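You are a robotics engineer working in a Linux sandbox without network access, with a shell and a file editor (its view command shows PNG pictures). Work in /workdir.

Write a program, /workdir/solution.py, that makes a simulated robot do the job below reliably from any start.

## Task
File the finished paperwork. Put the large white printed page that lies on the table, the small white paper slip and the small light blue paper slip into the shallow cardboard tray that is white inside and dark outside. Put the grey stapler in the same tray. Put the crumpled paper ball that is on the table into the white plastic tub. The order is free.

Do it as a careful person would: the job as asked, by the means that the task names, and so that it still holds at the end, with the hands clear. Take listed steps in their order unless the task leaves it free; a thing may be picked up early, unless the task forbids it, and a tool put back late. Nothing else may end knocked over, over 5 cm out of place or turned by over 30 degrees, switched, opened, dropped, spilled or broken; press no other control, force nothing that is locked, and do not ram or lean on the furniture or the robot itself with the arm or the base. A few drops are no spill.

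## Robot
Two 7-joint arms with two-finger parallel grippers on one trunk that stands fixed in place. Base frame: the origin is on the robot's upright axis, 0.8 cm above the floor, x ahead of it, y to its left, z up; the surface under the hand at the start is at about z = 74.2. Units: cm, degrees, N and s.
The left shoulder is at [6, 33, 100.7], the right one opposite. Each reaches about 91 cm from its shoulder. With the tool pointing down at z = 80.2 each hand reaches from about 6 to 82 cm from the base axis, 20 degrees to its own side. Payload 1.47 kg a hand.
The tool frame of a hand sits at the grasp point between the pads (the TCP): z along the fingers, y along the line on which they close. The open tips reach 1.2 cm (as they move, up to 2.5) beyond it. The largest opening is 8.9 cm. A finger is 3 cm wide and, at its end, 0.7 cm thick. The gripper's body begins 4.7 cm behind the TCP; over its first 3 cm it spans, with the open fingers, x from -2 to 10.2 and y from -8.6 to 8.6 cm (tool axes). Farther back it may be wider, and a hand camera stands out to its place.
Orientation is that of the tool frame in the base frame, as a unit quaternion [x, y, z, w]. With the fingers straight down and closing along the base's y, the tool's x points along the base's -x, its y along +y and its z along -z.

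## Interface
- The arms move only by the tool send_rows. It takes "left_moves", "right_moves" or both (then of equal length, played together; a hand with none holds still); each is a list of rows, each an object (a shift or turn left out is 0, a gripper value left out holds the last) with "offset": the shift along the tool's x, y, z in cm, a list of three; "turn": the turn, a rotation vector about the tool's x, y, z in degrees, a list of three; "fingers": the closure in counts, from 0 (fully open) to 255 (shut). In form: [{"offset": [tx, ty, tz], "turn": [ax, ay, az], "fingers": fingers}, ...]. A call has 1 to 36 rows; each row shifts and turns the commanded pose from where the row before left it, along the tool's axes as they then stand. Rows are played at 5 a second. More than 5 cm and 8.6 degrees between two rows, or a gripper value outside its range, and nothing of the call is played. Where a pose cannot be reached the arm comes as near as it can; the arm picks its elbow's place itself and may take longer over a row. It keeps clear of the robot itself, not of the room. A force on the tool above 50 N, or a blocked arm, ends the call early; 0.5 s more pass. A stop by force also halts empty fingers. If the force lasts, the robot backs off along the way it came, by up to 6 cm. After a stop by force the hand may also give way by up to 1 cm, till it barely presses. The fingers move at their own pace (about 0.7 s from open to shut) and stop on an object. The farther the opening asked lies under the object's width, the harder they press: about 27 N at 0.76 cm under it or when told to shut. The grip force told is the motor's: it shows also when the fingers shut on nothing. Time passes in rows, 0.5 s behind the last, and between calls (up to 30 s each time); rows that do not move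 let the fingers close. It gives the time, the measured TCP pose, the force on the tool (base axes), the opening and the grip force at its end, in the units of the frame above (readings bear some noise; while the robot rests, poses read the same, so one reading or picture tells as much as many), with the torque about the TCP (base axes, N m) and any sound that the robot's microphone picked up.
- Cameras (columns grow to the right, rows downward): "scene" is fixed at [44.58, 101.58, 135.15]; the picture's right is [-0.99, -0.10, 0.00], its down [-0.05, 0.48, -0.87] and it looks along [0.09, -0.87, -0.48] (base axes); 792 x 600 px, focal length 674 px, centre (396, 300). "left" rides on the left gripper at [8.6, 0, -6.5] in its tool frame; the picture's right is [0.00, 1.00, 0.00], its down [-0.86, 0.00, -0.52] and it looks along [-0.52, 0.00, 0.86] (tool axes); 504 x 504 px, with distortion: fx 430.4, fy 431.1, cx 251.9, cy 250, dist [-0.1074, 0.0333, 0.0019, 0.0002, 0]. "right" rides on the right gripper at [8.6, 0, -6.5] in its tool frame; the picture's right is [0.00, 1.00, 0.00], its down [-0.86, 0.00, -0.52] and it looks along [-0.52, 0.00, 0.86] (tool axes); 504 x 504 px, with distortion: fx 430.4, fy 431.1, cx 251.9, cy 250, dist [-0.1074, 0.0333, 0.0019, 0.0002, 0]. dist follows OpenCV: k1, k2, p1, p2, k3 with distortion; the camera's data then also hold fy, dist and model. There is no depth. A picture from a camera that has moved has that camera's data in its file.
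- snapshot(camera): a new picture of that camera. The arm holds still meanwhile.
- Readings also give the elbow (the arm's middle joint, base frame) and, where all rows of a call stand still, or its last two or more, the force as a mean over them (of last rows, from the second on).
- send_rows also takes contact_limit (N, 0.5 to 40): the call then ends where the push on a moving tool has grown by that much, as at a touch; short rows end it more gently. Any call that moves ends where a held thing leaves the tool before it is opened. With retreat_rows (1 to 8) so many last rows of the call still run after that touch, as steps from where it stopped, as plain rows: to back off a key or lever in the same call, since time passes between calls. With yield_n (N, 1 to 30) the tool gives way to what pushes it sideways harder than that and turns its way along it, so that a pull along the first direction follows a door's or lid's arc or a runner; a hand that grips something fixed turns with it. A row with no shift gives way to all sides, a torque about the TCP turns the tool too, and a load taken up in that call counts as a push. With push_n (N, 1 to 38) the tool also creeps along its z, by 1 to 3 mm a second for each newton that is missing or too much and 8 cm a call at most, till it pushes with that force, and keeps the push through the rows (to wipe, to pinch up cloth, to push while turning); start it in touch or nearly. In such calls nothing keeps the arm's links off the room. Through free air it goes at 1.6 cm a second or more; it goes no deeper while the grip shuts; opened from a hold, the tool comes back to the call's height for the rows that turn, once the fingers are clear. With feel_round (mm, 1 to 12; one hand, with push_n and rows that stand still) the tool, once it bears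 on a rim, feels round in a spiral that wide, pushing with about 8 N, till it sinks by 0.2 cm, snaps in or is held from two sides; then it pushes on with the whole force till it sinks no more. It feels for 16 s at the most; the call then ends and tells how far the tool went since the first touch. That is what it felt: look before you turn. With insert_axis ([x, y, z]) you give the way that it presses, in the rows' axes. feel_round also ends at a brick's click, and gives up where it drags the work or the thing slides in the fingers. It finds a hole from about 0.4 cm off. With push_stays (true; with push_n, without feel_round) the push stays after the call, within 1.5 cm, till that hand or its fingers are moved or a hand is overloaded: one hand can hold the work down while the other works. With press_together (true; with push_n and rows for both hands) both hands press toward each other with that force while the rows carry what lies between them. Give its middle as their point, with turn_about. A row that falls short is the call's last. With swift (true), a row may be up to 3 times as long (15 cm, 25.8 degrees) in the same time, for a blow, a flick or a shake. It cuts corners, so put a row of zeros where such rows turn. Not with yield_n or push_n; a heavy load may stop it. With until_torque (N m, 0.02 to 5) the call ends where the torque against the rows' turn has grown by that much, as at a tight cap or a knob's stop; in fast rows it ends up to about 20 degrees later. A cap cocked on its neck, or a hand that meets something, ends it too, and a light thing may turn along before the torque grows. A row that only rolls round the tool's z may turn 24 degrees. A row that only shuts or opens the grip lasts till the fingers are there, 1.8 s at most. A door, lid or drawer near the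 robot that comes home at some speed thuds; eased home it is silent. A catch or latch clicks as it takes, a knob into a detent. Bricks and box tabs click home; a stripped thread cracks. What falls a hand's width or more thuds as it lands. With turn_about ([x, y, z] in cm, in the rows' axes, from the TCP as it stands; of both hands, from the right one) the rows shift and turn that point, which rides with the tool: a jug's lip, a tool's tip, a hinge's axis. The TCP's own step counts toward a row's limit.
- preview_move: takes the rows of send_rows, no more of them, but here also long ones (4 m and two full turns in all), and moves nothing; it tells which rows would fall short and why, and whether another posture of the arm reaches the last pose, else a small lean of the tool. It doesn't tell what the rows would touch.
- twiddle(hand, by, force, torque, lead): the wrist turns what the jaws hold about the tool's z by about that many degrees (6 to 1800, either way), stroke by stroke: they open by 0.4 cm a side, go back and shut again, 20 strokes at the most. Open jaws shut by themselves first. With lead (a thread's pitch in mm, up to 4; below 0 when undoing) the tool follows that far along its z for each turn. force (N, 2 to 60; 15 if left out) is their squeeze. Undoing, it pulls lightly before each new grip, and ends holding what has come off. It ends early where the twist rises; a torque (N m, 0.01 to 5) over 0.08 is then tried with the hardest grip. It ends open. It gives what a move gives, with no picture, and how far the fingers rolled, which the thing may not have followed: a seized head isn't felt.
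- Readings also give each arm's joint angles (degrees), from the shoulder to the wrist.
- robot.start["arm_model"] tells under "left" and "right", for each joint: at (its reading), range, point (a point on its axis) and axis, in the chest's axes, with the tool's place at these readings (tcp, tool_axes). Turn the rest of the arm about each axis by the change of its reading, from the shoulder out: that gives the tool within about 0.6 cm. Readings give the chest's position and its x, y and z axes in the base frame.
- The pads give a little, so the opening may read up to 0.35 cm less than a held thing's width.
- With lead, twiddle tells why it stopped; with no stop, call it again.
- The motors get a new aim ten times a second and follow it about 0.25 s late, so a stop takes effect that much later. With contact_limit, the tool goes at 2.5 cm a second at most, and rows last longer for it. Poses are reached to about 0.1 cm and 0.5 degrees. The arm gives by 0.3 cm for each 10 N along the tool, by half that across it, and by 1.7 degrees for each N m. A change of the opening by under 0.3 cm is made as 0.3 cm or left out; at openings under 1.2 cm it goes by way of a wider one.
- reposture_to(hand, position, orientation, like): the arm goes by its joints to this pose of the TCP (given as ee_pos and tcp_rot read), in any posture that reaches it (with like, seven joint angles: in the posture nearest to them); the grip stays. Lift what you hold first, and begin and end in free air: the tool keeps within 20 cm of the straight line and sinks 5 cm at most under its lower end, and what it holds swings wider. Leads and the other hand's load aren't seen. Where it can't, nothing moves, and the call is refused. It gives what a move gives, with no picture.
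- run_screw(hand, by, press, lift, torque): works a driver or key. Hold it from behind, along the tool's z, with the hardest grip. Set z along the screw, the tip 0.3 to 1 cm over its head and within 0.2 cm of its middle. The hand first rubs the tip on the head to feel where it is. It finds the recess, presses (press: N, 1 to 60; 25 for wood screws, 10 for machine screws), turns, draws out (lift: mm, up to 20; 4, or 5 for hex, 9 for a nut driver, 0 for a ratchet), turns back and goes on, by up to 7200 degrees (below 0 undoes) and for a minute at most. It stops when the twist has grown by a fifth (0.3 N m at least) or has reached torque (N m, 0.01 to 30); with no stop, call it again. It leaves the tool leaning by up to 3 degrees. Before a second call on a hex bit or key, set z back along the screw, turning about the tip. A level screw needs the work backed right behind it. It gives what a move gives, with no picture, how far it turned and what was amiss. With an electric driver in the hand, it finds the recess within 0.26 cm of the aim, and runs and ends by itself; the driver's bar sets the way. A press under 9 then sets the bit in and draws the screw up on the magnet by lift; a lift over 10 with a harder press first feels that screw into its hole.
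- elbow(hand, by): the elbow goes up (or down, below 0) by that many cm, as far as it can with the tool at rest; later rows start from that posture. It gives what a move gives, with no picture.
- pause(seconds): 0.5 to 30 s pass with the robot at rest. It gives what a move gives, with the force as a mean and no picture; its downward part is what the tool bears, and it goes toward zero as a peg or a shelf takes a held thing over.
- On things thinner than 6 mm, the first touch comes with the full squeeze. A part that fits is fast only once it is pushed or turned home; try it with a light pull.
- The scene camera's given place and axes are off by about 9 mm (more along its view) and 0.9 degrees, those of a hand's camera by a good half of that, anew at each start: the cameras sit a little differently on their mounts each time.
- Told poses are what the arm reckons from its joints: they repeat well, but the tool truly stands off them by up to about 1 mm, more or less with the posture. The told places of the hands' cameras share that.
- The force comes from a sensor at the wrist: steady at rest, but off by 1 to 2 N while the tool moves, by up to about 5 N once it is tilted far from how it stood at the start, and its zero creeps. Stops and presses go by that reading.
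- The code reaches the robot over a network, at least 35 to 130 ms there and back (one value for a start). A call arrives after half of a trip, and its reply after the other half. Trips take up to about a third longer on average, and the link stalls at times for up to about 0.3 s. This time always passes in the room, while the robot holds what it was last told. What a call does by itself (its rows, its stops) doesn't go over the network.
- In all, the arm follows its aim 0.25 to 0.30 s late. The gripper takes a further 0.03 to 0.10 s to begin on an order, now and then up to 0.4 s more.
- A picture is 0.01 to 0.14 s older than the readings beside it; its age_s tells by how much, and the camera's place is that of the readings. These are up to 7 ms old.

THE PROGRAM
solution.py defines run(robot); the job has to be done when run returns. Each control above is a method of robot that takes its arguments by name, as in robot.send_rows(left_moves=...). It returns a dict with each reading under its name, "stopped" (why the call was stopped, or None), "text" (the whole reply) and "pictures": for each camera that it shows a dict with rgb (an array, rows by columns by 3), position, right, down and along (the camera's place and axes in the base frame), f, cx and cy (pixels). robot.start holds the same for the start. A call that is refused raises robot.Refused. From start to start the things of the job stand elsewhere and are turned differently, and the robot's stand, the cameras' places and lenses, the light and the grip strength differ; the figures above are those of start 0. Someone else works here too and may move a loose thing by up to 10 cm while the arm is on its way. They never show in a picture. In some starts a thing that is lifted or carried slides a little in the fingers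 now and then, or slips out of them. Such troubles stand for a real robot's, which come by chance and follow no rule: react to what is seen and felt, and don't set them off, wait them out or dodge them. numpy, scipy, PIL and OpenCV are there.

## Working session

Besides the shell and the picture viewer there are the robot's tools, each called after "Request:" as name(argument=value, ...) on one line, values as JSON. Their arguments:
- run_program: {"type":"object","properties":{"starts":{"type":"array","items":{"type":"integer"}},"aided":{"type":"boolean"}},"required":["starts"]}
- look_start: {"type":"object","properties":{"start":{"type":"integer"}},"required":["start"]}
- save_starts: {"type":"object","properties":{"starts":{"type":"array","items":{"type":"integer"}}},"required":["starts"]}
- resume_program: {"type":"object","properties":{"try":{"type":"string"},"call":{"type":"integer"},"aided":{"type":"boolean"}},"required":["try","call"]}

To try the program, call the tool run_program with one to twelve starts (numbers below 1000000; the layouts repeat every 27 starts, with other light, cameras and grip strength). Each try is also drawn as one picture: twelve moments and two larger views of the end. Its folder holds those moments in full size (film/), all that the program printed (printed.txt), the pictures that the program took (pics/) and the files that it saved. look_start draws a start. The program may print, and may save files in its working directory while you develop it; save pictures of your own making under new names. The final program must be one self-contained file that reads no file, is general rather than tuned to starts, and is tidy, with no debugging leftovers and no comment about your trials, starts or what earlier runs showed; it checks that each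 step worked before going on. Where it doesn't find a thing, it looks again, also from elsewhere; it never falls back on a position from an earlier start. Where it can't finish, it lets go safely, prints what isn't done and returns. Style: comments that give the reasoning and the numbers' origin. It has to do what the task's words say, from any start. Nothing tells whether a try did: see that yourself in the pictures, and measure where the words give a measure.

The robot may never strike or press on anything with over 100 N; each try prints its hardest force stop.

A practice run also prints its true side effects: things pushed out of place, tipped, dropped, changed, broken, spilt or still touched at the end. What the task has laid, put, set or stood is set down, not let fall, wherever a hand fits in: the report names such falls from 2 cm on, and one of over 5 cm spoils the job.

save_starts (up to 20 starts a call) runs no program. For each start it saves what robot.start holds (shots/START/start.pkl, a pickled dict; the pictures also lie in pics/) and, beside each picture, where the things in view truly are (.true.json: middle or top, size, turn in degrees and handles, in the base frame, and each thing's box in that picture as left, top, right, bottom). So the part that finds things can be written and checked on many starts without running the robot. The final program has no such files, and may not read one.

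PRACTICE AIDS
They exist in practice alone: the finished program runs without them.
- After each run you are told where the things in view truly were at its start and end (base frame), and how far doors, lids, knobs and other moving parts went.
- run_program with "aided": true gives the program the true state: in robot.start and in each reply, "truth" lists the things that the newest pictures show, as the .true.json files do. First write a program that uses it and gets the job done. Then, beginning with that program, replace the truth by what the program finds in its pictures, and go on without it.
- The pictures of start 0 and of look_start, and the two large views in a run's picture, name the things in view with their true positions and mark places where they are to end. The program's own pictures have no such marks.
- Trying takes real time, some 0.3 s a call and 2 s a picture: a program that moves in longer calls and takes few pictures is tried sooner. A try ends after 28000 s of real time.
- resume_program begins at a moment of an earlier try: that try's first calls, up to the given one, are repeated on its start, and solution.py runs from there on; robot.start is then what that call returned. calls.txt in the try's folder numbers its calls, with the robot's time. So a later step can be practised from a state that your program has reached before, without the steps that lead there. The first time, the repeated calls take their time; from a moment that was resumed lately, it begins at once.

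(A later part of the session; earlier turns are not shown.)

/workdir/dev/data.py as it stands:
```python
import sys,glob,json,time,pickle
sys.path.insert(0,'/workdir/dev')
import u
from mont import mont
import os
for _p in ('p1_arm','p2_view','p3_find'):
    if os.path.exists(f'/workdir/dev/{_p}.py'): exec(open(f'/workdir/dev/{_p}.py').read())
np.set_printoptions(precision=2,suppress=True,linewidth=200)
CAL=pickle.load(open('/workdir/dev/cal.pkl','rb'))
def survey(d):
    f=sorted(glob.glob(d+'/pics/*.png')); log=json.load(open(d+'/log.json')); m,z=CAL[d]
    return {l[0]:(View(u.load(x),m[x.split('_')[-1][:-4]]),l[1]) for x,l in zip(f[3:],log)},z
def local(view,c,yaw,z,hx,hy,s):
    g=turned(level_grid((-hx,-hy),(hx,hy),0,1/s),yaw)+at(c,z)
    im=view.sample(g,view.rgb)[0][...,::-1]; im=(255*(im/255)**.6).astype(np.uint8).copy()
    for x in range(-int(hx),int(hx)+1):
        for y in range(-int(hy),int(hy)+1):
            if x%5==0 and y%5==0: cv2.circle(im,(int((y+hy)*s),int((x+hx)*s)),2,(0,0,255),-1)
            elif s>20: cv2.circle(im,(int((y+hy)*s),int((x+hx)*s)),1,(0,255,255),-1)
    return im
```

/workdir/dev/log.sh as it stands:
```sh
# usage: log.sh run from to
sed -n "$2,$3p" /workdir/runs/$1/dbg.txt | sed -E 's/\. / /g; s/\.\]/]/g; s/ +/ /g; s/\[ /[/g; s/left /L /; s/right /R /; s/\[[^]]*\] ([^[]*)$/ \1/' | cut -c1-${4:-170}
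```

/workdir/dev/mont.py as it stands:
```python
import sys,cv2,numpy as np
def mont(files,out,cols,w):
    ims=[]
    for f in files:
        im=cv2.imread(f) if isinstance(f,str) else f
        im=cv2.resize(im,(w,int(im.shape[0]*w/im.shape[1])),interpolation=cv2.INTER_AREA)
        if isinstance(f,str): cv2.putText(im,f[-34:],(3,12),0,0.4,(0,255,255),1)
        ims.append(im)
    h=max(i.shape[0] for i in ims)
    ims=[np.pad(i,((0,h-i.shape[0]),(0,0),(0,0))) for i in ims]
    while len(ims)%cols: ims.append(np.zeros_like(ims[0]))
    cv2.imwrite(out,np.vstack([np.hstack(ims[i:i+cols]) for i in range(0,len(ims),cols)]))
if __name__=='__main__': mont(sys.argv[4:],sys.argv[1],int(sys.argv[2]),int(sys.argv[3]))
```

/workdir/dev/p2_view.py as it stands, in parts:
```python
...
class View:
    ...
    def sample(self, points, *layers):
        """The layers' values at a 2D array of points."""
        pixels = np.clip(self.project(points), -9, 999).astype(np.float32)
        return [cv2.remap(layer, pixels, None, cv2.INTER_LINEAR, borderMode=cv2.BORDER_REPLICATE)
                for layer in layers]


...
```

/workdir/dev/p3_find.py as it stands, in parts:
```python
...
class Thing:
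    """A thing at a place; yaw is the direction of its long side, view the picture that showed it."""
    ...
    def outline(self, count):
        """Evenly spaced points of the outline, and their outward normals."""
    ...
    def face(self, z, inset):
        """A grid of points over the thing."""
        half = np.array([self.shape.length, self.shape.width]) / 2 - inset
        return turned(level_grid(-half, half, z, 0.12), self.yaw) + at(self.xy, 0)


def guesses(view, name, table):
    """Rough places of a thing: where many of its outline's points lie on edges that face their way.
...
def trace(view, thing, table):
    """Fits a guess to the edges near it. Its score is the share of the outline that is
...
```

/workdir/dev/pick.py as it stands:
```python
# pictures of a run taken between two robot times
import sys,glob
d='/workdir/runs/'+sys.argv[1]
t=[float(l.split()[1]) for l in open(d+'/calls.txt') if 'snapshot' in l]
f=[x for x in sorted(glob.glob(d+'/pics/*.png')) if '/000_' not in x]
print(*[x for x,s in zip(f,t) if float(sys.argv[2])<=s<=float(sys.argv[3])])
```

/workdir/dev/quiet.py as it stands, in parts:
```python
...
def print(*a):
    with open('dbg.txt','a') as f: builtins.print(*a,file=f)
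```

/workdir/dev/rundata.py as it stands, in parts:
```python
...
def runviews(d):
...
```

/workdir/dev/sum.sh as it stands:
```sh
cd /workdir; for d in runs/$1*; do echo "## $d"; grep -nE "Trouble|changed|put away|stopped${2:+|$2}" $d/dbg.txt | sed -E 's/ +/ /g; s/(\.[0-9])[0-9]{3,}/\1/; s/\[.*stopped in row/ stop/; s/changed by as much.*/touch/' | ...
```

Request:
run_program(starts=[219,220,221,222,223,224,225,226,227,228,229,230])

```text
start 219: the program ran to its end; ended at 401 s after 178 calls; force stops 0; side effects: none; picture: runs/017_start219/film.png
truly, at the start (base frame, cm): first printed page middle [36.9, -18.9, 74.1], its own corners [[46.7, -0.6, 74.1], [25.1, -1.7, 74.1], [27.1, -37.3, 74.4], [48.6, -36.1, 74.2]], 100% lying open; cardboard tray top [69.4, -13.7, 74.4], turned -176.0 degrees; loose job slip middle [39.1, 7.3, 74.1], its own corners [[34.0, 3.4, 74.1], [44.5, 3.8, 74.1], [44.2, 11.2, 74.1], [33.7, 10.8, 74.1]], 100% lying open; loose order slip middle [64.6, 15.0, 74.1], its own corners [[60.5, 19.9, 74.1], [61.4, 9.5, 74.1], [68.8, 10.1, 74.1], [67.9, 20.6, 74.1]], 100% lying open; stapler middle [49.4, -44.1, 74.8], turned -86.0 degrees; paper ball middle [53.4, 9.8, 76.1], turned -177.0 degrees; white tub middle [42.5, 28.6, 79.0], turned 82.0 degrees; stapler arm middle [49.3, -44.1, 78.0], turned to -0.0 degrees (shut 0.0, open 5.0)
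truly, at the end (base frame, cm): first printed page middle [68.9, -13.8, 74.4], its own corners [[78.4, 4.7, 74.3], [56.9, 3.2, 74.3], [59.4, -32.3, 74.9], [81.0, -30.8, 74.7]], 100% lying open; cardboard tray top [69.3, -13.7, 74.4], turned -176.0 degrees; loose job slip middle [68.5, -5.0, 74.4], its own corners [[72.6, -10.0, 74.4], [71.8, 0.5, 74.3], [64.4, -0.1, 74.3], [65.2, -10.5, 74.4]], 100% lying open; loose order slip middle [69.6, -16.9, 74.5], its own corners [[65.5, -11.9, 74.4], [66.2, -22.4, 74.5], [73.6, -21.9, 74.5], [72.9, -11.4, 74.4]], 100% lying open; stapler middle [69.6, -26.7, 75.3], turned -86.0 degrees; paper ball middle [40.9, 28.9, 76.4], turned -162.0 degrees; white tub middle [42.5, 28.6, 79.1], turned 82.0 degrees
truly, parts that move: stapler arm turns from 0 (shut) to 5 (open) degrees: -0 at the start, -0 to -0 on the way, -0 at the end; staple carrier turns from 0 (shut) to 10 (open) degrees: -0 at the start, -0 to -0 on the way, -0 at the end; staple magazine slides from 0 (shut) to 60 (open) mm: 0 at the start, 0 to 0 on the way, -0 at the end; punch lever turns from 0 (shut) to 17 (open) degrees: -0 at the start, -0 to -0 on the way, -0 at the end; ink pad lid turns from 0 (shut) to 178 (open) degrees: 178 at the start, 178 to 178 on the way, 178 at the end

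start 220: the program ran to its end; ended at 376 s after 177 calls; force stops 0; side effects: none; picture: runs/017_start220/film.png
truly, at the start (base frame, cm): first printed page middle [39.1, -25.1, 74.7], its own corners [[48.8, -6.6, 74.7], [27.2, -8.0, 74.7], [29.5, -43.5, 75.0], [51.1, -42.2, 74.8]], 100% lying open; cardboard tray top [71.6, -19.6, 75.0], turned -176.0 degrees; loose job slip middle [41.1, 1.1, 74.7], its own corners [[36.0, -2.8, 74.7], [46.5, -2.3, 74.7], [46.2, 5.0, 74.7], [35.7, 4.6, 74.7]], 100% lying open; loose order slip middle [66.6, 9.1, 74.7], its own corners [[62.4, 14.0, 74.7], [63.4, 3.5, 74.7], [70.8, 4.2, 74.7], [69.8, 14.7, 74.7]], 100% lying open; stapler middle [51.9, -50.2, 75.5], turned -86.0 degrees; paper ball middle [59.1, 23.3, 76.7], turned 8.0 degrees; white tub middle [36.6, 21.4, 79.7], turned -86.0 degrees
truly, at the end (base frame, cm): first printed page middle [71.3, -19.7, 75.0], its own corners [[80.9, -1.2, 74.9], [59.3, -2.7, 74.9], [61.7, -38.2, 75.5], [83.2, -36.7, 75.3]], 100% lying open; cardboard tray top [71.6, -19.6, 75.0], turned -176.0 degrees; loose job slip middle [70.8, -10.9, 75.0], its own corners [[74.8, -15.9, 75.0], [74.1, -5.4, 74.9], [66.7, -5.9, 74.9], [67.4, -16.4, 75.0]], 100% lying open; loose order slip middle [71.7, -22.8, 75.1], its own corners [[67.6, -17.9, 75.0], [68.3, -28.3, 75.1], [75.7, -27.8, 75.1], [75.0, -17.3, 75.0]], 100% lying open; stapler middle [72.1, -32.8, 75.9], turned -86.0 degrees; paper ball middle [34.6, 21.2, 77.0], turned 22.0 degrees; white tub middle [36.6, 21.4, 79.7], turned -86.0 degrees
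truly, parts that move: stapler arm turns from 0 (shut) to 5 (open) degrees: -0 at the start, -0 to -0 on the way, -0 at the end; staple magazine slides from 0 (shut) to 60 (open) mm: 0 at the start, 0 to 0 on the way, -0 at the end; staple carrier turns from 0 (shut) to 10 (open) degrees: -0 at the start, -0 to -0 on the way, -0 at the end; punch lever turns from 0 (shut) to 17 (open) degrees: -0 at the start, -0 to -0 on the way, -0 at the end; ink pad lid turns from 0 (shut) to 178 (open) degrees: 178 at the start, 178 to 178 on the way, 178 at the end; punch pins slides from 0 (shut) to 9 (open) mm: -0 at the start, -0 to -0 on the way, -0 at the end

start 221: the program ran to its end; ended at 362 s after 171 calls; force stops 0; side effects: none; picture: runs/017_start221/film.png
truly, at the start (base frame, cm): first printed page middle [37.7, -36.7, 75.4], its own corners [[50.8, -20.5, 75.4], [29.4, -17.7, 75.4], [24.7, -52.9, 75.7], [46.1, -55.8, 75.5]], 100% lying open; cardboard tray top [70.6, -37.7, 75.6], turned 173.0 degrees; loose job slip middle [44.8, -11.4, 75.4], its own corners [[39.1, -14.3, 75.4], [49.5, -15.9, 75.4], [50.6, -8.6, 75.4], [40.2, -6.9, 75.4]], 100% lying open; loose order slip middle [71.4, -8.6, 75.4], its own corners [[68.2, -3.0, 75.4], [67.2, -13.4, 75.4], [74.5, -14.2, 75.4], [75.6, -3.7, 75.4]], 100% lying open; stapler middle [45.3, -63.9, 76.1], turned -97.0 degrees; paper ball middle [71.2, 3.7, 77.4], turned -119.0 degrees; white tub middle [42.4, 17.7, 80.3], turned -146.0 degrees
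truly, at the end (base frame, cm): first printed page middle [70.5, -37.9, 75.7], its own corners [[83.6, -21.7, 75.6], [62.2, -18.8, 75.5], [57.4, -54.1, 76.1], [78.8, -57.0, 76.0]], 100% lying open; cardboard tray top [70.6, -37.7, 75.6], turned 173.0 degrees; loose job slip middle [71.9, -29.0, 75.7], its own corners [[75.0, -34.7, 75.7], [76.2, -24.2, 75.6], [68.9, -23.3, 75.6], [67.6, -33.8, 75.7]], 100% lying open; loose order slip middle [70.2, -40.5, 75.8], its own corners [[73.2, -46.2, 75.8], [74.6, -35.8, 75.7], [67.2, -34.9, 75.7], [65.9, -45.3, 75.8]], 100% lying open; stapler middle [67.6, -50.6, 76.6], turned -97.0 degrees; paper ball middle [41.3, 19.4, 77.7], turned -151.0 degrees; white tub middle [42.4, 17.7, 80.3], turned -146.0 degrees
truly, parts that move: stapler arm turns from 0 (shut) to 5 (open) degrees: -0 at the start, -0 to -0 on the way, -0 at the end; staple carrier turns from 0 (shut) to 10 (open) degrees: -0 at the start, -0 to -0 on the way, -0 at the end; staple magazine slides from 0 (shut) to 60 (open) mm: 0 at the start, 0 to 0 on the way, -0 at the end; ink pad lid turns from 0 (shut) to 178 (open) degrees: 178 at the start, 178 to 178 on the way, 178 at the end; punch lever turns from 0 (shut) to 17 (open) degrees: -0 at the start, -0 to -0 on the way, -0 at the end

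start 222: the program ran to its end; ended at 408 s after 191 calls; force stops 0; side effects: none; picture: runs/017_start222/film.png
truly, at the start (base frame, cm): first printed page middle [40.2, -15.2, 74.6], its own corners [[49.5, 3.5, 74.6], [27.9, 1.6, 74.6], [31.0, -33.9, 74.9], [52.6, -32.0, 74.7]], 100% lying open; cardboard tray top [72.5, -8.9, 74.8], turned -174.0 degrees; loose job slip middle [41.6, 11.1, 74.6], its own corners [[36.6, 7.0, 74.6], [47.1, 7.7, 74.6], [46.6, 15.1, 74.6], [36.2, 14.4, 74.6]], 100% lying open; loose order slip middle [66.9, 19.6, 74.6], its own corners [[62.6, 24.4, 74.6], [63.9, 14.0, 74.6], [71.2, 14.8, 74.6], [70.0, 25.3, 74.6]], 100% lying open; stapler middle [53.6, -40.0, 75.3], turned -84.0 degrees; paper ball middle [49.7, 9.7, 76.6], turned -150.0 degrees; white tub middle [40.8, 30.6, 79.5], turned -13.0 degrees
truly, at the end (base frame, cm): first printed page middle [72.1, -8.3, 74.9], its own corners [[79.6, 11.1, 74.7], [58.3, 7.4, 74.7], [64.6, -27.7, 75.3], [85.8, -23.9, 75.2]], 100% lying open; cardboard tray top [72.5, -8.9, 74.8], turned -174.0 degrees; loose job slip middle [71.6, -0.2, 74.9], its own corners [[75.7, -5.1, 74.9], [74.8, 5.4, 74.8], [67.4, 4.7, 74.8], [68.4, -5.7, 74.9]], 100% lying open; loose order slip middle [72.7, -12.1, 75.0], its own corners [[68.5, -7.2, 74.9], [69.4, -17.7, 75.0], [76.8, -17.0, 75.0], [75.9, -6.6, 74.9]], 100% lying open; stapler middle [72.4, -22.0, 75.8], turned -85.0 degrees; paper ball middle [40.2, 29.1, 76.9], turned -57.0 degrees; white tub middle [40.8, 30.6, 79.5], turned -13.0 degrees
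truly, parts that move: stapler arm turns from 0 (shut) to 5 (open) degrees: -0 at the start, -0 to -0 on the way, -0 at the end; staple magazine slides from 0 (shut) to 60 (open) mm: 0 at the start, 0 to 0 on the way, -0 at the end; staple carrier turns from 0 (shut) to 10 (open) degrees: -0 at the start, -0 to -0 on the way, -0 at the end; punch lever turns from 0 (shut) to 17 (open) degrees: -0 at the start, -0 to -0 on the way, -0 at the end; ink pad lid turns from 0 (shut) to 178 (open) degrees: 178 at the start, 178 to 178 on the way, 178 at the end

start 223: the program ran to its end; ended at 403 s after 180 calls; force stops 0; side effects: none; picture: runs/017_start223/film.png
truly, at the start (base frame, cm): first printed page middle [35.5, -24.3, 74.1], its own corners [[45.6, -6.0, 74.1], [24.0, -6.9, 74.1], [25.4, -42.5, 74.4], [47.0, -41.6, 74.2]], 100% lying open; cardboard tray top [68.0, -19.5, 74.4], turned -177.0 degrees; loose job slip middle [38.1, 1.9, 74.1], its own corners [[32.9, -1.9, 74.1], [43.4, -1.7, 74.1], [43.3, 5.7, 74.1], [32.8, 5.5, 74.1]], 100% lying open; loose order slip middle [63.8, 9.3, 74.1], its own corners [[59.7, 14.2, 74.1], [60.4, 3.8, 74.1], [67.8, 4.3, 74.1], [67.1, 14.8, 74.1]], 100% lying open; stapler middle [47.6, -49.7, 74.8], turned -87.0 degrees; paper ball middle [64.2, 21.2, 76.1], turned 35.0 degrees; white tub middle [31.1, 27.6, 79.0], turned -21.0 degrees; slip pad middle [63.9, 35.3, 74.4], turned -82.0 degrees; rubber stamp middle [51.4, 44.7, 77.9], turned -97.0 degrees; eraser middle [75.3, 17.9, 74.6], turned -87.0 degrees
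truly, at the end (base frame, cm): first printed page middle [67.7, -19.5, 74.4], its own corners [[77.7, -1.3, 74.3], [56.1, -2.2, 74.2], [57.6, -37.7, 74.9], [79.2, -36.9, 74.7]], 100% lying open; cardboard tray top [68.0, -19.5, 74.4], turned -177.0 degrees; loose job slip middle [67.2, -9.9, 74.4], its own corners [[71.3, -14.9, 74.4], [70.6, -4.4, 74.3], [63.2, -4.9, 74.3], [63.9, -15.4, 74.4]], 100% lying open; loose order slip middle [67.9, -22.0, 74.5], its own corners [[63.8, -17.0, 74.4], [64.6, -27.5, 74.5], [72.0, -26.9, 74.5], [71.1, -16.4, 74.4]], 100% lying open; stapler middle [68.2, -32.7, 75.3], turned -87.0 degrees; paper ball middle [30.3, 25.4, 76.4], turned 110.0 degrees; white tub middle [31.2, 27.6, 79.1], turned -21.0 degrees
truly, parts that move: stapler arm turns from 0 (shut) to 5 (open) degrees: -0 at the start, -0 to -0 on the way, -0 at the end; staple carrier turns from 0 (shut) to 10 (open) degrees: -0 at the start, -0 to -0 on the way, -0 at the end; staple magazine slides from 0 (shut) to 60 (open) mm: 0 at the start, 0 to 0 on the way, -0 at the end; punch lever turns from 0 (shut) to 17 (open) degrees: -0 at the start, -0 to -0 on the way, -0 at the end; ink pad lid turns from 0 (shut) to 178 (open) degrees: 178 at the start, 178 to 178 on the way, 178 at the end

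start 224: the program ran to its end; ended at 410 s after 182 calls; force stops 0; side effects: none; picture: runs/017_start224/film.png
truly, at the start (base frame, cm): first printed page middle [41.9, -13.2, 75.8], its own corners [[51.0, 5.6, 75.8], [29.5, 3.5, 75.8], [32.8, -31.9, 76.1], [54.3, -29.9, 76.0]], 100% lying open; cardboard tray top [74.1, -6.6, 76.1], turned -174.0 degrees; loose job slip middle [43.1, 13.1, 75.8], its own corners [[38.1, 9.0, 75.8], [48.6, 9.8, 75.8], [48.0, 17.2, 75.8], [37.6, 16.4, 75.8]], 100% lying open; loose order slip middle [68.3, 21.9, 75.8], its own corners [[64.0, 26.6, 75.8], [65.3, 16.2, 75.8], [72.6, 17.1, 75.8], [71.3, 27.5, 75.8]], 100% lying open; stapler middle [55.4, -37.9, 76.6], turned -84.0 degrees; paper ball middle [52.7, 12.0, 77.8], turned 58.0 degrees; white tub middle [34.9, 44.1, 80.8], turned 4.0 degrees
truly, at the end (base frame, cm): first printed page middle [73.9, -6.5, 76.1], its own corners [[82.9, 12.3, 76.0], [61.4, 10.2, 76.0], [65.0, -25.3, 76.6], [86.4, -23.1, 76.4]], 100% lying open; cardboard tray top [74.1, -6.6, 76.1], turned -174.0 degrees; loose job slip middle [70.7, 2.0, 76.1], its own corners [[74.9, -2.9, 76.1], [73.9, 7.6, 76.1], [66.6, 6.9, 76.1], [67.5, -3.6, 76.1]], 100% lying open; loose order slip middle [71.6, -9.7, 76.2], its own corners [[67.4, -4.9, 76.1], [68.5, -15.3, 76.2], [75.8, -14.6, 76.2], [74.8, -4.1, 76.1]], 100% lying open; stapler middle [75.0, -19.5, 77.0], turned -84.0 degrees; paper ball middle [35.0, 42.0, 78.1], turned 174.0 degrees; white tub middle [34.9, 44.1, 80.8], turned 4.0 degrees
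truly, parts that move: stapler arm turns from 0 (shut) to 5 (open) degrees: -0 at the start, -0 to -0 on the way, -0 at the end; staple carrier turns from 0 (shut) to 10 (open) degrees: -0 at the start, -0 to -0 on the way, -0 at the end; staple magazine slides from 0 (shut) to 60 (open) mm: 0 at the start, 0 to 0 on the way, -0 at the end; punch lever turns from 0 (shut) to 17 (open) degrees: -0 at the start, -0 to -0 on the way, -0 at the end; ink pad lid turns from 0 (shut) to 178 (open) degrees: 178 at the start, 178 to 178 on the way, 178 at the end

start 225: the program ran to its end; ended at 393 s after 182 calls; force stops 0; side effects: none; picture: runs/017_start225/film.png
truly, at the start (base frame, cm): first printed page middle [35.4, -21.0, 75.1], its own corners [[47.4, -4.0, 75.1], [25.8, -2.6, 75.1], [23.5, -38.1, 75.5], [45.0, -39.5, 75.3]], 100% lying open; cardboard tray top [68.3, -19.7, 75.4], turned 177.0 degrees; loose job slip middle [40.8, 4.7, 75.2], its own corners [[35.2, 1.5, 75.1], [45.7, 0.6, 75.1], [46.3, 7.9, 75.1], [35.9, 8.9, 75.1]], 100% lying open; loose order slip middle [67.1, 9.3, 75.1], its own corners [[63.5, 14.7, 75.1], [63.2, 4.2, 75.1], [70.6, 4.0, 75.1], [70.9, 14.5, 75.1]], 100% lying open; stapler middle [44.8, -47.6, 75.9], turned -93.0 degrees; paper ball middle [50.9, 4.5, 77.1], turned 161.0 degrees; white tub middle [38.9, 26.0, 80.1], turned 154.0 degrees; cardboard tray middle [68.6, -18.9, 77.5], turned 177.0 degrees; stapler arm middle [44.7, -47.6, 79.1], turned to -0.0 degrees (shut 0.0, open 5.0); staple carrier middle [44.8, -47.6, 77.9], turned to -0.0 degrees (shut 0.0, open 10.0)
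truly, at the end (base frame, cm): first printed page middle [67.8, -20.2, 75.5], its own corners [[79.7, -3.1, 75.3], [58.1, -1.8, 75.3], [56.0, -37.3, 75.9], [77.5, -38.6, 75.8]], 100% lying open; cardboard tray top [68.3, -19.7, 75.4], turned 177.0 degrees; loose job slip middle [68.7, -11.2, 75.4], its own corners [[72.1, -16.7, 75.5], [72.7, -6.2, 75.4], [65.4, -5.8, 75.4], [64.7, -16.2, 75.5]], 99% lying open; loose order slip middle [68.0, -23.0, 75.5], its own corners [[64.6, -17.6, 75.5], [64.0, -28.1, 75.5], [71.4, -28.5, 75.5], [72.0, -18.0, 75.5]], 100% lying open; stapler middle [66.9, -32.6, 76.4], turned -92.0 degrees; paper ball middle [37.9, 24.4, 77.4], turned -100.0 degrees; white tub middle [38.9, 26.0, 80.1], turned 154.0 degrees
truly, parts that move: stapler arm turns from 0 (shut) to 5 (open) degrees: -0 at the start, -0 to -0 on the way, -0 at the end; staple carrier turns from 0 (shut) to 10 (open) degrees: -0 at the start, -0 to -0 on the way, -0 at the end; staple magazine slides from 0 (shut) to 60 (open) mm: 0 at the start, 0 to 0 on the way, -0 at the end; punch lever turns from 0 (shut) to 17 (open) degrees: -0 at the start, -0 to -0 on the way, -0 at the end; ink pad lid turns from 0 (shut) to 178 (open) degrees: 178 at the start, 178 to 178 on the way, 178 at the end

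start 226: the program ran to its end; ended at 477 s after 232 calls; force stops 0; side effects: none; picture: runs/017_start226/film.png
truly, at the start (base frame, cm): first printed page middle [35.2, -39.0, 75.9], its own corners [[46.8, -21.8, 75.9], [25.3, -20.7, 75.9], [23.5, -56.3, 76.3], [45.1, -57.4, 76.1]], 100% lying open; cardboard tray top [68.0, -37.2, 76.2], turned 178.0 degrees; loose job slip middle [40.1, -13.2, 76.0], its own corners [[34.6, -16.5, 75.9], [45.1, -17.3, 75.9], [45.6, -9.9, 75.9], [35.2, -9.1, 76.0]], 100% lying open; loose order slip middle [66.3, -8.2, 76.0], its own corners [[62.7, -2.9, 75.9], [62.5, -13.4, 75.9], [69.9, -13.5, 75.9], [70.1, -3.0, 75.9]], 100% lying open; stapler middle [45.0, -65.4, 76.7], turned -92.0 degrees; paper ball middle [30.7, -8.5, 78.0], turned -177.0 degrees; white tub middle [42.8, 4.8, 80.9], turned 173.0 degrees
truly, at the end (base frame, cm): first printed page middle [68.0, -37.1, 76.3], its own corners [[79.6, -19.9, 76.1], [58.0, -18.9, 76.1], [56.4, -54.4, 76.7], [78.0, -55.4, 76.6]], 100% lying open; cardboard tray top [68.0, -37.2, 76.2], turned 178.0 degrees; loose job slip middle [68.3, -28.5, 76.3], its own corners [[71.8, -33.9, 76.3], [72.2, -23.4, 76.2], [64.8, -23.2, 76.2], [64.4, -33.6, 76.3]], 100% lying open; loose order slip middle [67.6, -40.0, 76.4], its own corners [[64.2, -34.6, 76.3], [63.7, -45.1, 76.4], [71.1, -45.4, 76.4], [71.6, -34.9, 76.3]], 100% lying open; stapler middle [66.1, -50.2, 77.2], turned -92.0 degrees; paper ball middle [30.7, -8.5, 78.0], turned -177.0 degrees; white tub middle [42.8, 4.8, 80.9], turned 173.0 degrees
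truly, parts that move: stapler arm turns from 0 (shut) to 5 (open) degrees: -0 at the start, -0 to -0 on the way, -0 at the end; staple carrier turns from 0 (shut) to 10 (open) degrees: -0 at the start, -0 to -0 on the way, -0 at the end; staple magazine slides from 0 (shut) to 60 (open) mm: 0 at the start, 0 to 0 on the way, -0 at the end; ink pad lid turns from 0 (shut) to 178 (open) degrees: 178 at the start, 178 to 178 on the way, 178 at the end; punch lever turns from 0 (shut) to 17 (open) degrees: -0 at the start, -0 to -0 on the way, -0 at the end; punch pins slides from 0 (shut) to 9 (open) mm: -0 at the start, -0 to -0 on the way, -0 at the end

start 227: the program ran to its end; ended at 399 s after 177 calls; force stops 0; side effects: none; picture: runs/017_start227/film.png
truly, at the start (base frame, cm): first printed page middle [47.9, -13.7, 74.7], its own corners [[58.5, 4.2, 74.7], [36.9, 4.0, 74.7], [37.3, -31.6, 75.0], [58.8, -31.4, 74.9]], 100% lying open; cardboard tray top [80.5, -9.9, 75.0], turned -179.0 degrees; loose job slip middle [51.2, 12.4, 74.7], its own corners [[45.9, 8.7, 74.7], [56.4, 8.6, 74.7], [56.5, 16.0, 74.7], [46.0, 16.1, 74.7]], 100% lying open; loose order slip middle [77.1, 19.0, 74.7], its own corners [[73.2, 24.1, 74.7], [73.6, 13.6, 74.7], [81.0, 13.9, 74.7], [80.6, 24.4, 74.7]], 100% lying open; stapler middle [59.3, -39.5, 75.5], turned -89.0 degrees; paper ball middle [58.3, 11.7, 76.7], turned -9.0 degrees; white tub middle [54.8, 30.5, 79.7], turned -179.0 degrees
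truly, at the end (base frame, cm): first printed page middle [80.3, -10.1, 75.0], its own corners [[90.7, 7.9, 74.9], [69.1, 7.4, 74.9], [69.9, -28.1, 75.5], [91.5, -27.7, 75.3]], 100% lying open; cardboard tray top [80.5, -9.9, 75.0], turned -179.0 degrees; loose job slip middle [78.1, -1.2, 75.0], its own corners [[78.8, -7.6, 75.0], [83.8, 1.6, 75.0], [77.3, 5.1, 74.9], [72.3, -4.1, 75.0]], 100% lying open; loose order slip middle [75.4, -13.1, 75.1], its own corners [[71.6, -7.9, 75.0], [71.8, -18.4, 75.1], [79.2, -18.3, 75.1], [79.0, -7.8, 75.0]], 100% lying open; stapler middle [78.2, -23.1, 75.9], turned -89.0 degrees; paper ball middle [54.7, 32.5, 77.0], turned -65.0 degrees; white tub middle [54.8, 30.5, 79.7], turned -179.0 degrees
truly, parts that move: stapler arm turns from 0 (shut) to 5 (open) degrees: -0 at the start, -0 to -0 on the way, -0 at the end; staple magazine slides from 0 (shut) to 60 (open) mm: 0 at the start, 0 to 0 on the way, -0 at the end; staple carrier turns from 0 (shut) to 10 (open) degrees: -0 at the start, -0 to -0 on the way, -0 at the end; punch lever turns from 0 (shut) to 17 (open) degrees: -0 at the start, -0 to -0 on the way, -0 at the end; ink pad lid turns from 0 (shut) to 178 (open) degrees: 178 at the start, 178 to 178 on the way, 178 at the end

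start 228: the program ran to its end; ended at 393 s after 180 calls; force stops 0; side effects: none; picture: runs/017_start228/film.png
truly, at the start (base frame, cm): first printed page middle [36.5, -17.9, 74.8], its own corners [[46.9, 0.2, 74.8], [25.3, -0.3, 74.8], [26.1, -35.9, 75.1], [47.7, -35.4, 74.9]], 100% lying open; cardboard tray top [69.1, -13.7, 75.0], turned -178.0 degrees; loose job slip middle [39.6, 8.3, 74.8], its own corners [[34.3, 4.6, 74.8], [44.8, 4.6, 74.8], [44.8, 12.0, 74.8], [34.3, 12.0, 74.8]], 100% lying open; loose order slip middle [65.3, 15.2, 74.8], its own corners [[61.4, 20.2, 74.8], [61.9, 9.7, 74.8], [69.3, 10.1, 74.8], [68.8, 20.6, 74.8]], 100% lying open; stapler middle [48.2, -43.5, 75.5], turned -88.0 degrees; paper ball middle [31.5, 4.5, 76.8], turned 48.0 degrees; white tub middle [41.6, 32.1, 79.7], turned -173.0 degrees
truly, at the end (base frame, cm): first printed page middle [69.0, -13.7, 75.1], its own corners [[78.9, 4.6, 75.0], [57.4, 3.6, 74.9], [59.0, -32.0, 75.6], [80.6, -31.0, 75.4]], 100% lying open; cardboard tray top [69.1, -13.7, 75.0], turned -178.0 degrees; loose job slip middle [68.9, -5.2, 75.1], its own corners [[72.8, -10.3, 75.1], [72.4, 0.2, 75.0], [65.0, -0.1, 75.0], [65.4, -10.6, 75.1]], 99% lying open; loose order slip middle [69.2, -17.2, 75.2], its own corners [[65.3, -12.1, 75.1], [65.6, -22.6, 75.2], [73.0, -22.3, 75.2], [72.7, -11.8, 75.1]], 100% lying open; stapler middle [69.1, -26.7, 76.0], turned -88.0 degrees; paper ball middle [41.4, 33.9, 77.1], turned 22.0 degrees; white tub middle [41.6, 32.1, 79.7], turned -173.0 degrees
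truly, parts that move: stapler arm turns from 0 (shut) to 5 (open) degrees: -0 at the start, -0 to -0 on the way, -0 at the end; staple carrier turns from 0 (shut) to 10 (open) degrees: -0 at the start, -0 to -0 on the way, -0 at the end; staple magazine slides from 0 (shut) to 60 (open) mm: 0 at the start, 0 to 0 on the way, -0 at the end; ink pad lid turns from 0 (shut) to 178 (open) degrees: 178 at the start, 178 to 178 on the way, 178 at the end; punch lever turns from 0 (shut) to 17 (open) degrees: -0 at the start, -0 to -0 on the way, -0 at the end

start 229: the program ran to its end; ended at 408 s after 179 calls; force stops 0; side effects: none; picture: runs/017_start229/film.png
truly, at the start (base frame, cm): first printed page middle [43.0, -17.5, 74.5], its own corners [[55.5, -0.8, 74.5], [34.0, 1.3, 74.5], [30.5, -34.1, 74.8], [51.9, -36.3, 74.6]], 100% lying open; cardboard tray top [75.8, -17.3, 74.7], turned 175.0 degrees; loose job slip middle [49.2, 8.1, 74.5], its own corners [[43.5, 5.0, 74.5], [53.9, 3.8, 74.5], [54.8, 11.1, 74.5], [44.4, 12.4, 74.5]], 100% lying open; loose order slip middle [75.6, 11.8, 74.5], its own corners [[72.3, 17.3, 74.5], [71.5, 6.8, 74.5], [78.9, 6.3, 74.5], [79.7, 16.8, 74.5]], 100% lying open; stapler middle [51.5, -44.3, 75.2], turned -95.0 degrees; paper ball middle [60.1, 11.6, 76.5], turned -21.0 degrees; white tub middle [54.9, 32.7, 79.4], turned 173.0 degrees
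truly, at the end (base frame, cm): first printed page middle [75.8, -17.4, 74.8], its own corners [[88.4, -0.9, 74.7], [66.9, 1.4, 74.6], [63.2, -34.0, 75.2], [84.6, -36.3, 75.1]], 100% lying open; cardboard tray top [75.8, -17.3, 74.7], turned 175.0 degrees; loose job slip middle [76.7, -8.6, 74.8], its own corners [[79.9, -14.2, 74.8], [80.8, -3.7, 74.7], [73.5, -3.1, 74.7], [72.6, -13.5, 74.8]], 100% lying open; loose order slip middle [75.7, -20.9, 74.9], its own corners [[72.5, -15.3, 74.8], [71.5, -25.7, 74.9], [78.9, -26.4, 74.9], [79.9, -16.0, 74.8]], 100% lying open; stapler middle [74.3, -30.2, 75.7], turned -95.0 degrees; paper ball middle [54.9, 30.4, 76.8], turned 84.0 degrees; white tub middle [54.9, 32.7, 79.4], turned 173.0 degrees
truly, parts that move: stapler arm turns from 0 (shut) to 5 (open) degrees: -0 at the start, -0 to -0 on the way, -0 at the end; staple carrier turns from 0 (shut) to 10 (open) degrees: -0 at the start, -0 to -0 on the way, -0 at the end; punch lever turns from 0 (shut) to 17 (open) degrees: -0 at the start, -0 to -0 on the way, -0 at the end; ink pad lid turns from 0 (shut) to 178 (open) degrees: 178 at the start, 178 to 178 on the way, 178 at the end; staple magazine slides from 0 (shut) to 60 (open) mm: 0 at the start, 0 to 0 on the way, -0 at the end

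start 230: the program ran to its end; ended at 365 s after 176 calls; force stops 0; side effects: none; picture: runs/017_start230/film.png
truly, at the start (base frame, cm): first printed page middle [37.9, -33.3, 75.9], its own corners [[48.3, -15.2, 75.9], [26.7, -15.7, 75.9], [27.5, -51.3, 76.2], [49.1, -50.8, 76.0]], 100% lying open; cardboard tray top [70.5, -29.1, 76.2], turned -178.0 degrees; loose job slip middle [41.0, -7.2, 75.9], its own corners [[35.7, -10.9, 75.9], [46.2, -10.9, 75.9], [46.2, -3.5, 75.9], [35.7, -3.5, 75.9]], 100% lying open; loose order slip middle [66.7, -0.2, 75.9], its own corners [[62.8, 4.8, 75.9], [63.3, -5.7, 75.9], [70.7, -5.3, 75.9], [70.2, 5.2, 75.9]], 100% lying open; stapler middle [49.6, -58.9, 76.6], turned -88.0 degrees; paper ball middle [51.5, -4.9, 77.9], turned 111.0 degrees; white tub middle [34.9, 18.0, 80.8], turned 160.0 degrees
truly, at the end (base frame, cm): first printed page middle [70.1, -29.0, 76.2], its own corners [[80.2, -10.9, 76.1], [58.6, -11.6, 76.0], [59.9, -47.2, 76.7], [81.5, -46.4, 76.5]], 100% lying open; cardboard tray top [70.5, -29.1, 76.2], turned -178.0 degrees; loose job slip middle [70.2, -20.2, 76.2], its own corners [[74.0, -25.4, 76.2], [73.8, -14.9, 76.1], [66.4, -15.1, 76.1], [66.6, -25.6, 76.2]], 100% lying open; loose order slip middle [70.2, -32.2, 76.3], its own corners [[74.1, -37.3, 76.3], [73.6, -26.8, 76.2], [66.2, -27.2, 76.2], [66.7, -37.6, 76.3]], 100% lying open; stapler middle [70.4, -42.1, 77.1], turned -88.0 degrees; paper ball middle [35.4, 19.7, 78.2], turned 35.0 degrees; white tub middle [34.9, 18.0, 80.9], turned 160.0 degrees
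truly, parts that move: stapler arm turns from 0 (shut) to 5 (open) degrees: -0 at the start, -0 to -0 on the way, -0 at the end; staple carrier turns from 0 (shut) to 10 (open) degrees: -0 at the start, -0 to -0 on the way, -0 at the end; staple magazine slides from 0 (shut) to 60 (open) mm: 0 at the start, 0 to 0 on the way, -0 at the end; punch lever turns from 0 (shut) to 17 (open) degrees: -0 at the start, -0 to -0 on the way, -0 at the end; ink pad lid turns from 0 (shut) to 178 (open) degrees: 178 at the start, 178 to 178 on the way, 178 at the end
```

```bash
cd /workdir/dev && sh sum.sh 017; sh log.sh 017_start226 18 50 200
```

```text
## runs/017_start219
40: changed 23.3|79: changed 201.1|123: changed 20.1|178: changed 25.9|195: changed 16.128|197:All is put away.|
## runs/017_start220
37: left 74.0  stop 33 (left hand): the force on the tool touch|42: changed 23.5|79: changed 180.9|122: changed 16.2|177: changed 22.0|194: changed 15.6|196:All is put away.|
## runs/017_start221
34: left 74.3  stop 33 (left hand): the force on the tool touch|39: changed 21.8|76: changed 187.5|119: changed 20.2|171: changed 21.9|188: changed 16.3|190:All is put away.|
## runs/017_start222
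39: changed 23.5|80: changed 209.0|122: changed 22.9|178: changed 26.2|187: right 370.9  stop 6 (right hand): the held thing left the tool; the commanded pose is now the measured on|188:Trouble with the stapler: it slipped out of the fingers|194: changed 2.2|211: changed 20.6|213:All is put away.|
## runs/017_start223
37: left 80.6  stop 33 (left hand): the force on the tool touch|42: changed 19.152|80: changed 199.1|124: changed 13.9|179: changed 22.8|197: changed 16.0|199:All is put away.|
## runs/017_start224
35: left 79.8  stop 33 (left hand): the force on the tool touch|40: changed 19.944|80: changed 210.0|123: changed 20.1|181: changed 29.808|199: changed 21.2|201:All is put away.|
## runs/017_start225
41: changed 22.8|82: changed 204.1|126: changed 20.2|181: changed 25.8|199: changed 17.424|201:All is put away.|
## runs/017_start226
69:Trouble with the ball: the ball was not found|108: changed 183.3|153: changed 15.9|199: changed 23.4|216: changed 16.0|245:Trouble with the ball: the ball was not found|249:Not put away: ball|
## runs/017_start227
39: changed 21.456|79: changed 199.0|121: changed 18.6|182: changed 23.5|199: changed 18.8|201:All is put away.|
## runs/017_start228
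41: changed 21.4|81: changed 206.28|125: changed 18.7|180: changed 25.0|192: right 383.4  stop 19 (right hand): the force on the tool touch|197: changed 16.776|199:All is put away.|
## runs/017_start229
42: changed 21.1|80: changed 188.0|122: changed 18.8|184: changed 22.5|201: changed 16.4|203:All is put away.|
## runs/017_start230
42: changed 22.3|80: changed 204.2|124: changed 25.0|176: changed 25.2|193: changed 16.6|195:All is put away.|
 0.27427018]), 'right': array([0.66977978, 0.06754543, -0.19929333, 0.17684153, -0.58386218,
 -0.1242951 ])} 35 0.06878335348934081 (np.float32(65.48948), np.float32(36.126812))
survey tub [42.8 4.7] 173 0.99; page [35.2 -39.2] 87 0.94; slip [40.2 -13.3] 176 1.00; slip [66.4 -8.3] 89 1.00; tray [68.4 -36.6] 87 0.85; stapler [44.9 -65.4] -1 0.99; ball  0 0.95;
 L 47.6 [38.56 7.97 118.38] [-38 20 -15] 8.88 [-0.8 -0.1 -0.8] [26 -30 8 118 6 68 -5]  
 seen tub 42.77 4.73 173.2 1.0
===== ball
 L 50.0 [28.4 -4.2 96.43] [-59 13 -22] 8.88 [-1 -0.3 -0.1] [39 -23 20 148 16 29 -12]  
 seen ball 42.31 -11.74 -0.0 0.59
 seen ball 42.08 -14.26 0.0 0.49
 seen ball 27.73 -22.17 -0.0 0.47
 L 52.6 [25.7 -9.59 120.55] [11 25 5] 8.88 [-2.1 -0.4 -0.6] [13 -0 66 82 -25 97 86]  
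 L 54.7 [25.72 -9.57 120.44] [11 24 5] 8.88 [-1.6 -0.5 -0.6] [13 -0 66 82 -25 97 86]  
 seen ball 42.66 -11.86 -0.0 0.53
 seen ball 42.48 -14.73 -0.0 0.49
 seen ball 27.4 -22.58 -0.0 0.47
 L 59.4 [34.27 -4.4 120.55] [-129 -16 -20] 8.88 [-0.1 0.4 1.4] [1 -0 38 82 26 97 -86]  
 L 60.9 [34.24 -4.38 120.52] [-129 -16 -20] 8.88 [0.3 0.6 0.7] [1 -0 38 82 26 97 -86]  
 seen ball 36.87 -11.51 -0.0 0.53
 seen ball 42.75 -11.91 -0.0 0.51
 seen ball 59.54 -17.94 -0.0 0.47
 seen ball 27.47 -22.65 -0.0 0.46
 L 67.8 [46.09 39.07 123.65] [96 3 -29] 8.88 [-0.4 0.3 0.8] [-30 -3 3 79 30 112 78]  
 R 73.6 [43.68 -23.76 119.54] [100 -5 31] 8.88 [-0.1 -0.2 0.2] [-12 -12 5 96 32 103 -102]  
 R 77.0 [42.33 -23.68 103.98] [10 -0 -0] 8.88 [0.2 0.2 0 ] [-26 -25 33 125 13 77 -8]  
 R 78.5 [42.3 -23.69 103.93] [10 0 -0] 8.88 [0 -0.2 -0.1] [14 -20 1 125 0 75 4]  
 R 80.8 [61.01 -12.92 120.64] [5 30 3] 8.88 [-0.1 -0.1 -0.5] [15 1 8 88 -10 62 20]  
 R 82.5 [58.9 -31.2 120.59] [-5 31 -3] 8.88 [0.1 0.2 -0.2] [6 -11 -2 102 -6 58 11]  
 R 85.5 [40.03 -48.68 118.57] [-90 -0 -25] 8.88 [0 -0.1 0.3] [-14 -23 4 108 -23 90 79]  
 R 88.5 [44.93 -24.86 122.25] [-90 0 27] 8.88 [0.1 -0.2 -0.3] [-6 -12 0 92 27 102 90]  
 L 91.2 [37.04 26.47 119.65] [60 16 27] 8.88 [-1 -0.3 -0.6] [-18 -40 31 115 -9 89 68]  
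 L 93.0 [37.06 26.43 119.69] [60 16 27] 8.88 [-0.8 0.4 -0.2] [34 -30 2 113 -30 99 91]  
 L 96.1 [50.32 13.24 106.34] [-20 5 -1] 8.88 [-0.2 0 0.2] [44 -3 -19 106 -2 72 5]  
 L 98.9 [47.96 12.43 115.75] [-90 0 -31] 8.88 [-0.4 0.4 0.7] [49 -12 -33 103 24 78 -77]  
```

```bash
cd /workdir/dev && grep survey ../runs/017_start226/dbg.txt; cat rundata.py; python3 mont.py /tmp/m.png 4 378 $(python3 pick.py 017_start226 0 56 | cut -d' ' -f1,3,4,7,9,10,12,13,14| cut -d' ' -f1-8)
```

```text
survey tub [42.8  4.7] 173 0.99; page [ 35.2 -39.2] 87 0.94; slip [ 40.2 -13.3] 176 1.00; slip [66.4 -8.3] 89 1.00; tray [ 68.4 -36.6] 87 0.85; stapler [ 44.9 -65.4] -1 0.99; ball [30.9 -8.5] 0 0.95;
survey tub [42.8  4.7] 173 0.99; page [ 35.2 -39.1] 87 0.94; tray [ 68.4 -36.6] 87 0.86; slip [ 40.2 -13.3] 176 1.00; slip [66.4 -8.3] 89 1.00; stapler [ 44.8 -65.5] -1 0.99; ball [30.4 -8.7] 0 0.88;
survey tub [42.8  4.7] 173 0.98; tray [ 68.5 -36.5] 87 0.84; ball [30.7 -8.6] 0 0.93;
# views of a run of the real program, with its calibration read from dbg.txt
import re
from data import *
def runviews(d):
    d='/workdir/runs/'+d; s=open(d+'/dbg.txt').read(); s=s[s.index('table '):]
    z=float(s.split()[1]); m={k:np.array(eval(re.search(r"'%s': array\((\[.*?\])"%k,s,re.S).group(1))) for k in('left','right')}
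    f=[x for x in sorted(glob.glob(d+'/pics/*.png')) if 'scene' not in x][2:]
    out=[]
    for x in f:
        v=View(u.load(x),m[x.split('_')[-1][:-4]]); v.name=os.path.basename(x)[:-4]; out.append(v)
    return out,z
```

View /tmp/m.png

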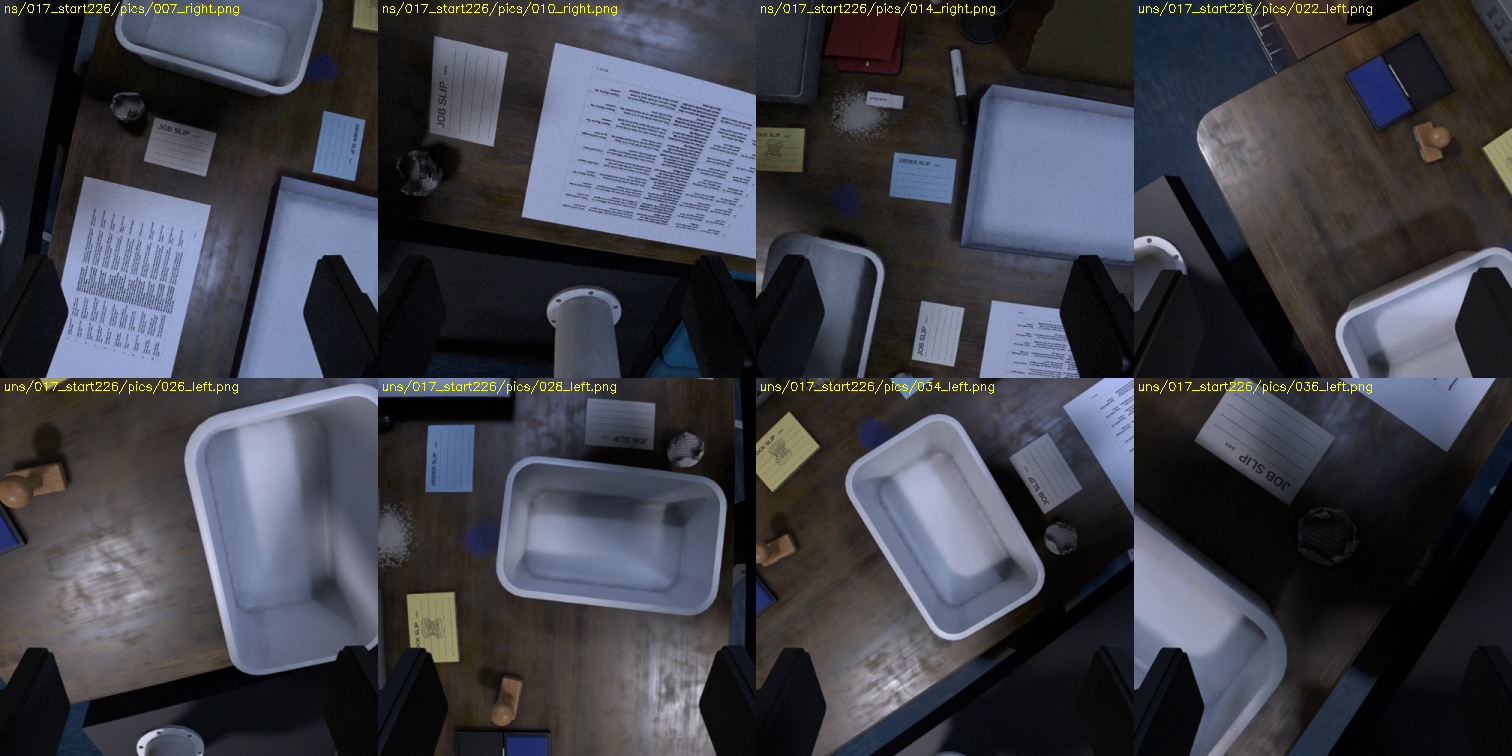

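```bash
cd /workdir/dev && cat data.py; cat > /tmp/b.py <<'E'
import sys; sys.path.insert(0,'/workdir/dev')
from rundata import *
import builtins
V,z=runviews('017_start226')
b=Thing('ball',(30.7,-8.5),0)
for v in V[:22]:
    if v.sample(b.face(z+2,0),v.clear)[0].mean()<.9: continue
    t=trace(v,b,z); rgb,=v.sample(t.face(z+2.1,.7),v.rgb); g=[x for x in guesses(v,'ball',z)]
    p,n=t.outline(48); o,=v.sample(np.dstack([(p+n*1.0)[None],np.full((1,48),z+2.1)]),v.rgb)
    r,_,bl=np.median(rgb.reshape(-1,3),0)+1
    builtins.print(v.name,t.xy.round(1),round(t.score,2),np.percentile(rgb[...,1],[50,90]).round(),np.median(o[...,1]).round(),round(np.log(bl/r),2),[i for i,x in enumerate(g) if np.linalg.norm(x.xy-b.xy)<1.2])
E
python3 /tmp/b.py
```

```text
import sys,glob,json,time,pickle
sys.path.insert(0,'/workdir/dev')
import u
from mont import mont
import os
for _p in ('p1_arm','p2_view','p3_find'):
    if os.path.exists(f'/workdir/dev/{_p}.py'): exec(open(f'/workdir/dev/{_p}.py').read())
np.set_printoptions(precision=2,suppress=True,linewidth=200)
CAL=pickle.load(open('/workdir/dev/cal.pkl','rb'))
def survey(d):
    f=sorted(glob.glob(d+'/pics/*.png')); log=json.load(open(d+'/log.json')); m,z=CAL[d]
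    return {l[0]:(View(u.load(x),m[x.split('_')[-1][:-4]]),l[1]) for x,l in zip(f[3:],log)},z
def local(view,c,yaw,z,hx,hy,s):
    g=turned(level_grid((-hx,-hy),(hx,hy),0,1/s),yaw)+at(c,z)
    im=view.sample(g,view.rgb)[0][...,::-1]; im=(255*(im/255)**.6).astype(np.uint8).copy()
    for x in range(-int(hx),int(hx)+1):
        for y in range(-int(hy),int(hy)+1):
            if x%5==0 and y%5==0: cv2.circle(im,(int((y+hy)*s),int((x+hx)*s)),2,(0,0,255),-1)
            elif s>20: cv2.circle(im,(int((y+hy)*s),int((x+hx)*s)),1,(0,255,255),-1)
    return im
007_right [30.9 -8.5] 0.95 [36. 70.] 8.0 0.12 [0]
008_left [30.7 -8.5] 0.0 [76. 87.] 79.0 0.15 []
010_right [31.  -8.6] 0.78 [27. 65.] 9.0 0.13 [0]
023_right [31.4 -9.1] 0.78 [28. 71.] 37.0 0.17 []
028_left [30.6 -8.5] 0.84 [69. 91.] 19.0 0.13 [0]
034_left [30.8 -8.4] 0.93 [49. 66.] 9.0 0.13 [0]
036_left [30.8 -8.4] 0.92 [10. 16.] 5.0 0.25 [0]
040_left [30.8 -8.5] 0.91 [10. 15.] 5.0 0.22 [0]
044_left [30.9 -8.6] 0.98 [29. 38.] 5.0 0.16 [0]
049_right [30.9 -8.6] 0.94 [29. 55.] 5.0 0.13 [0]
052_right [31.  -8.6] 0.82 [27. 59.] 7.0 0.12 [0]
```

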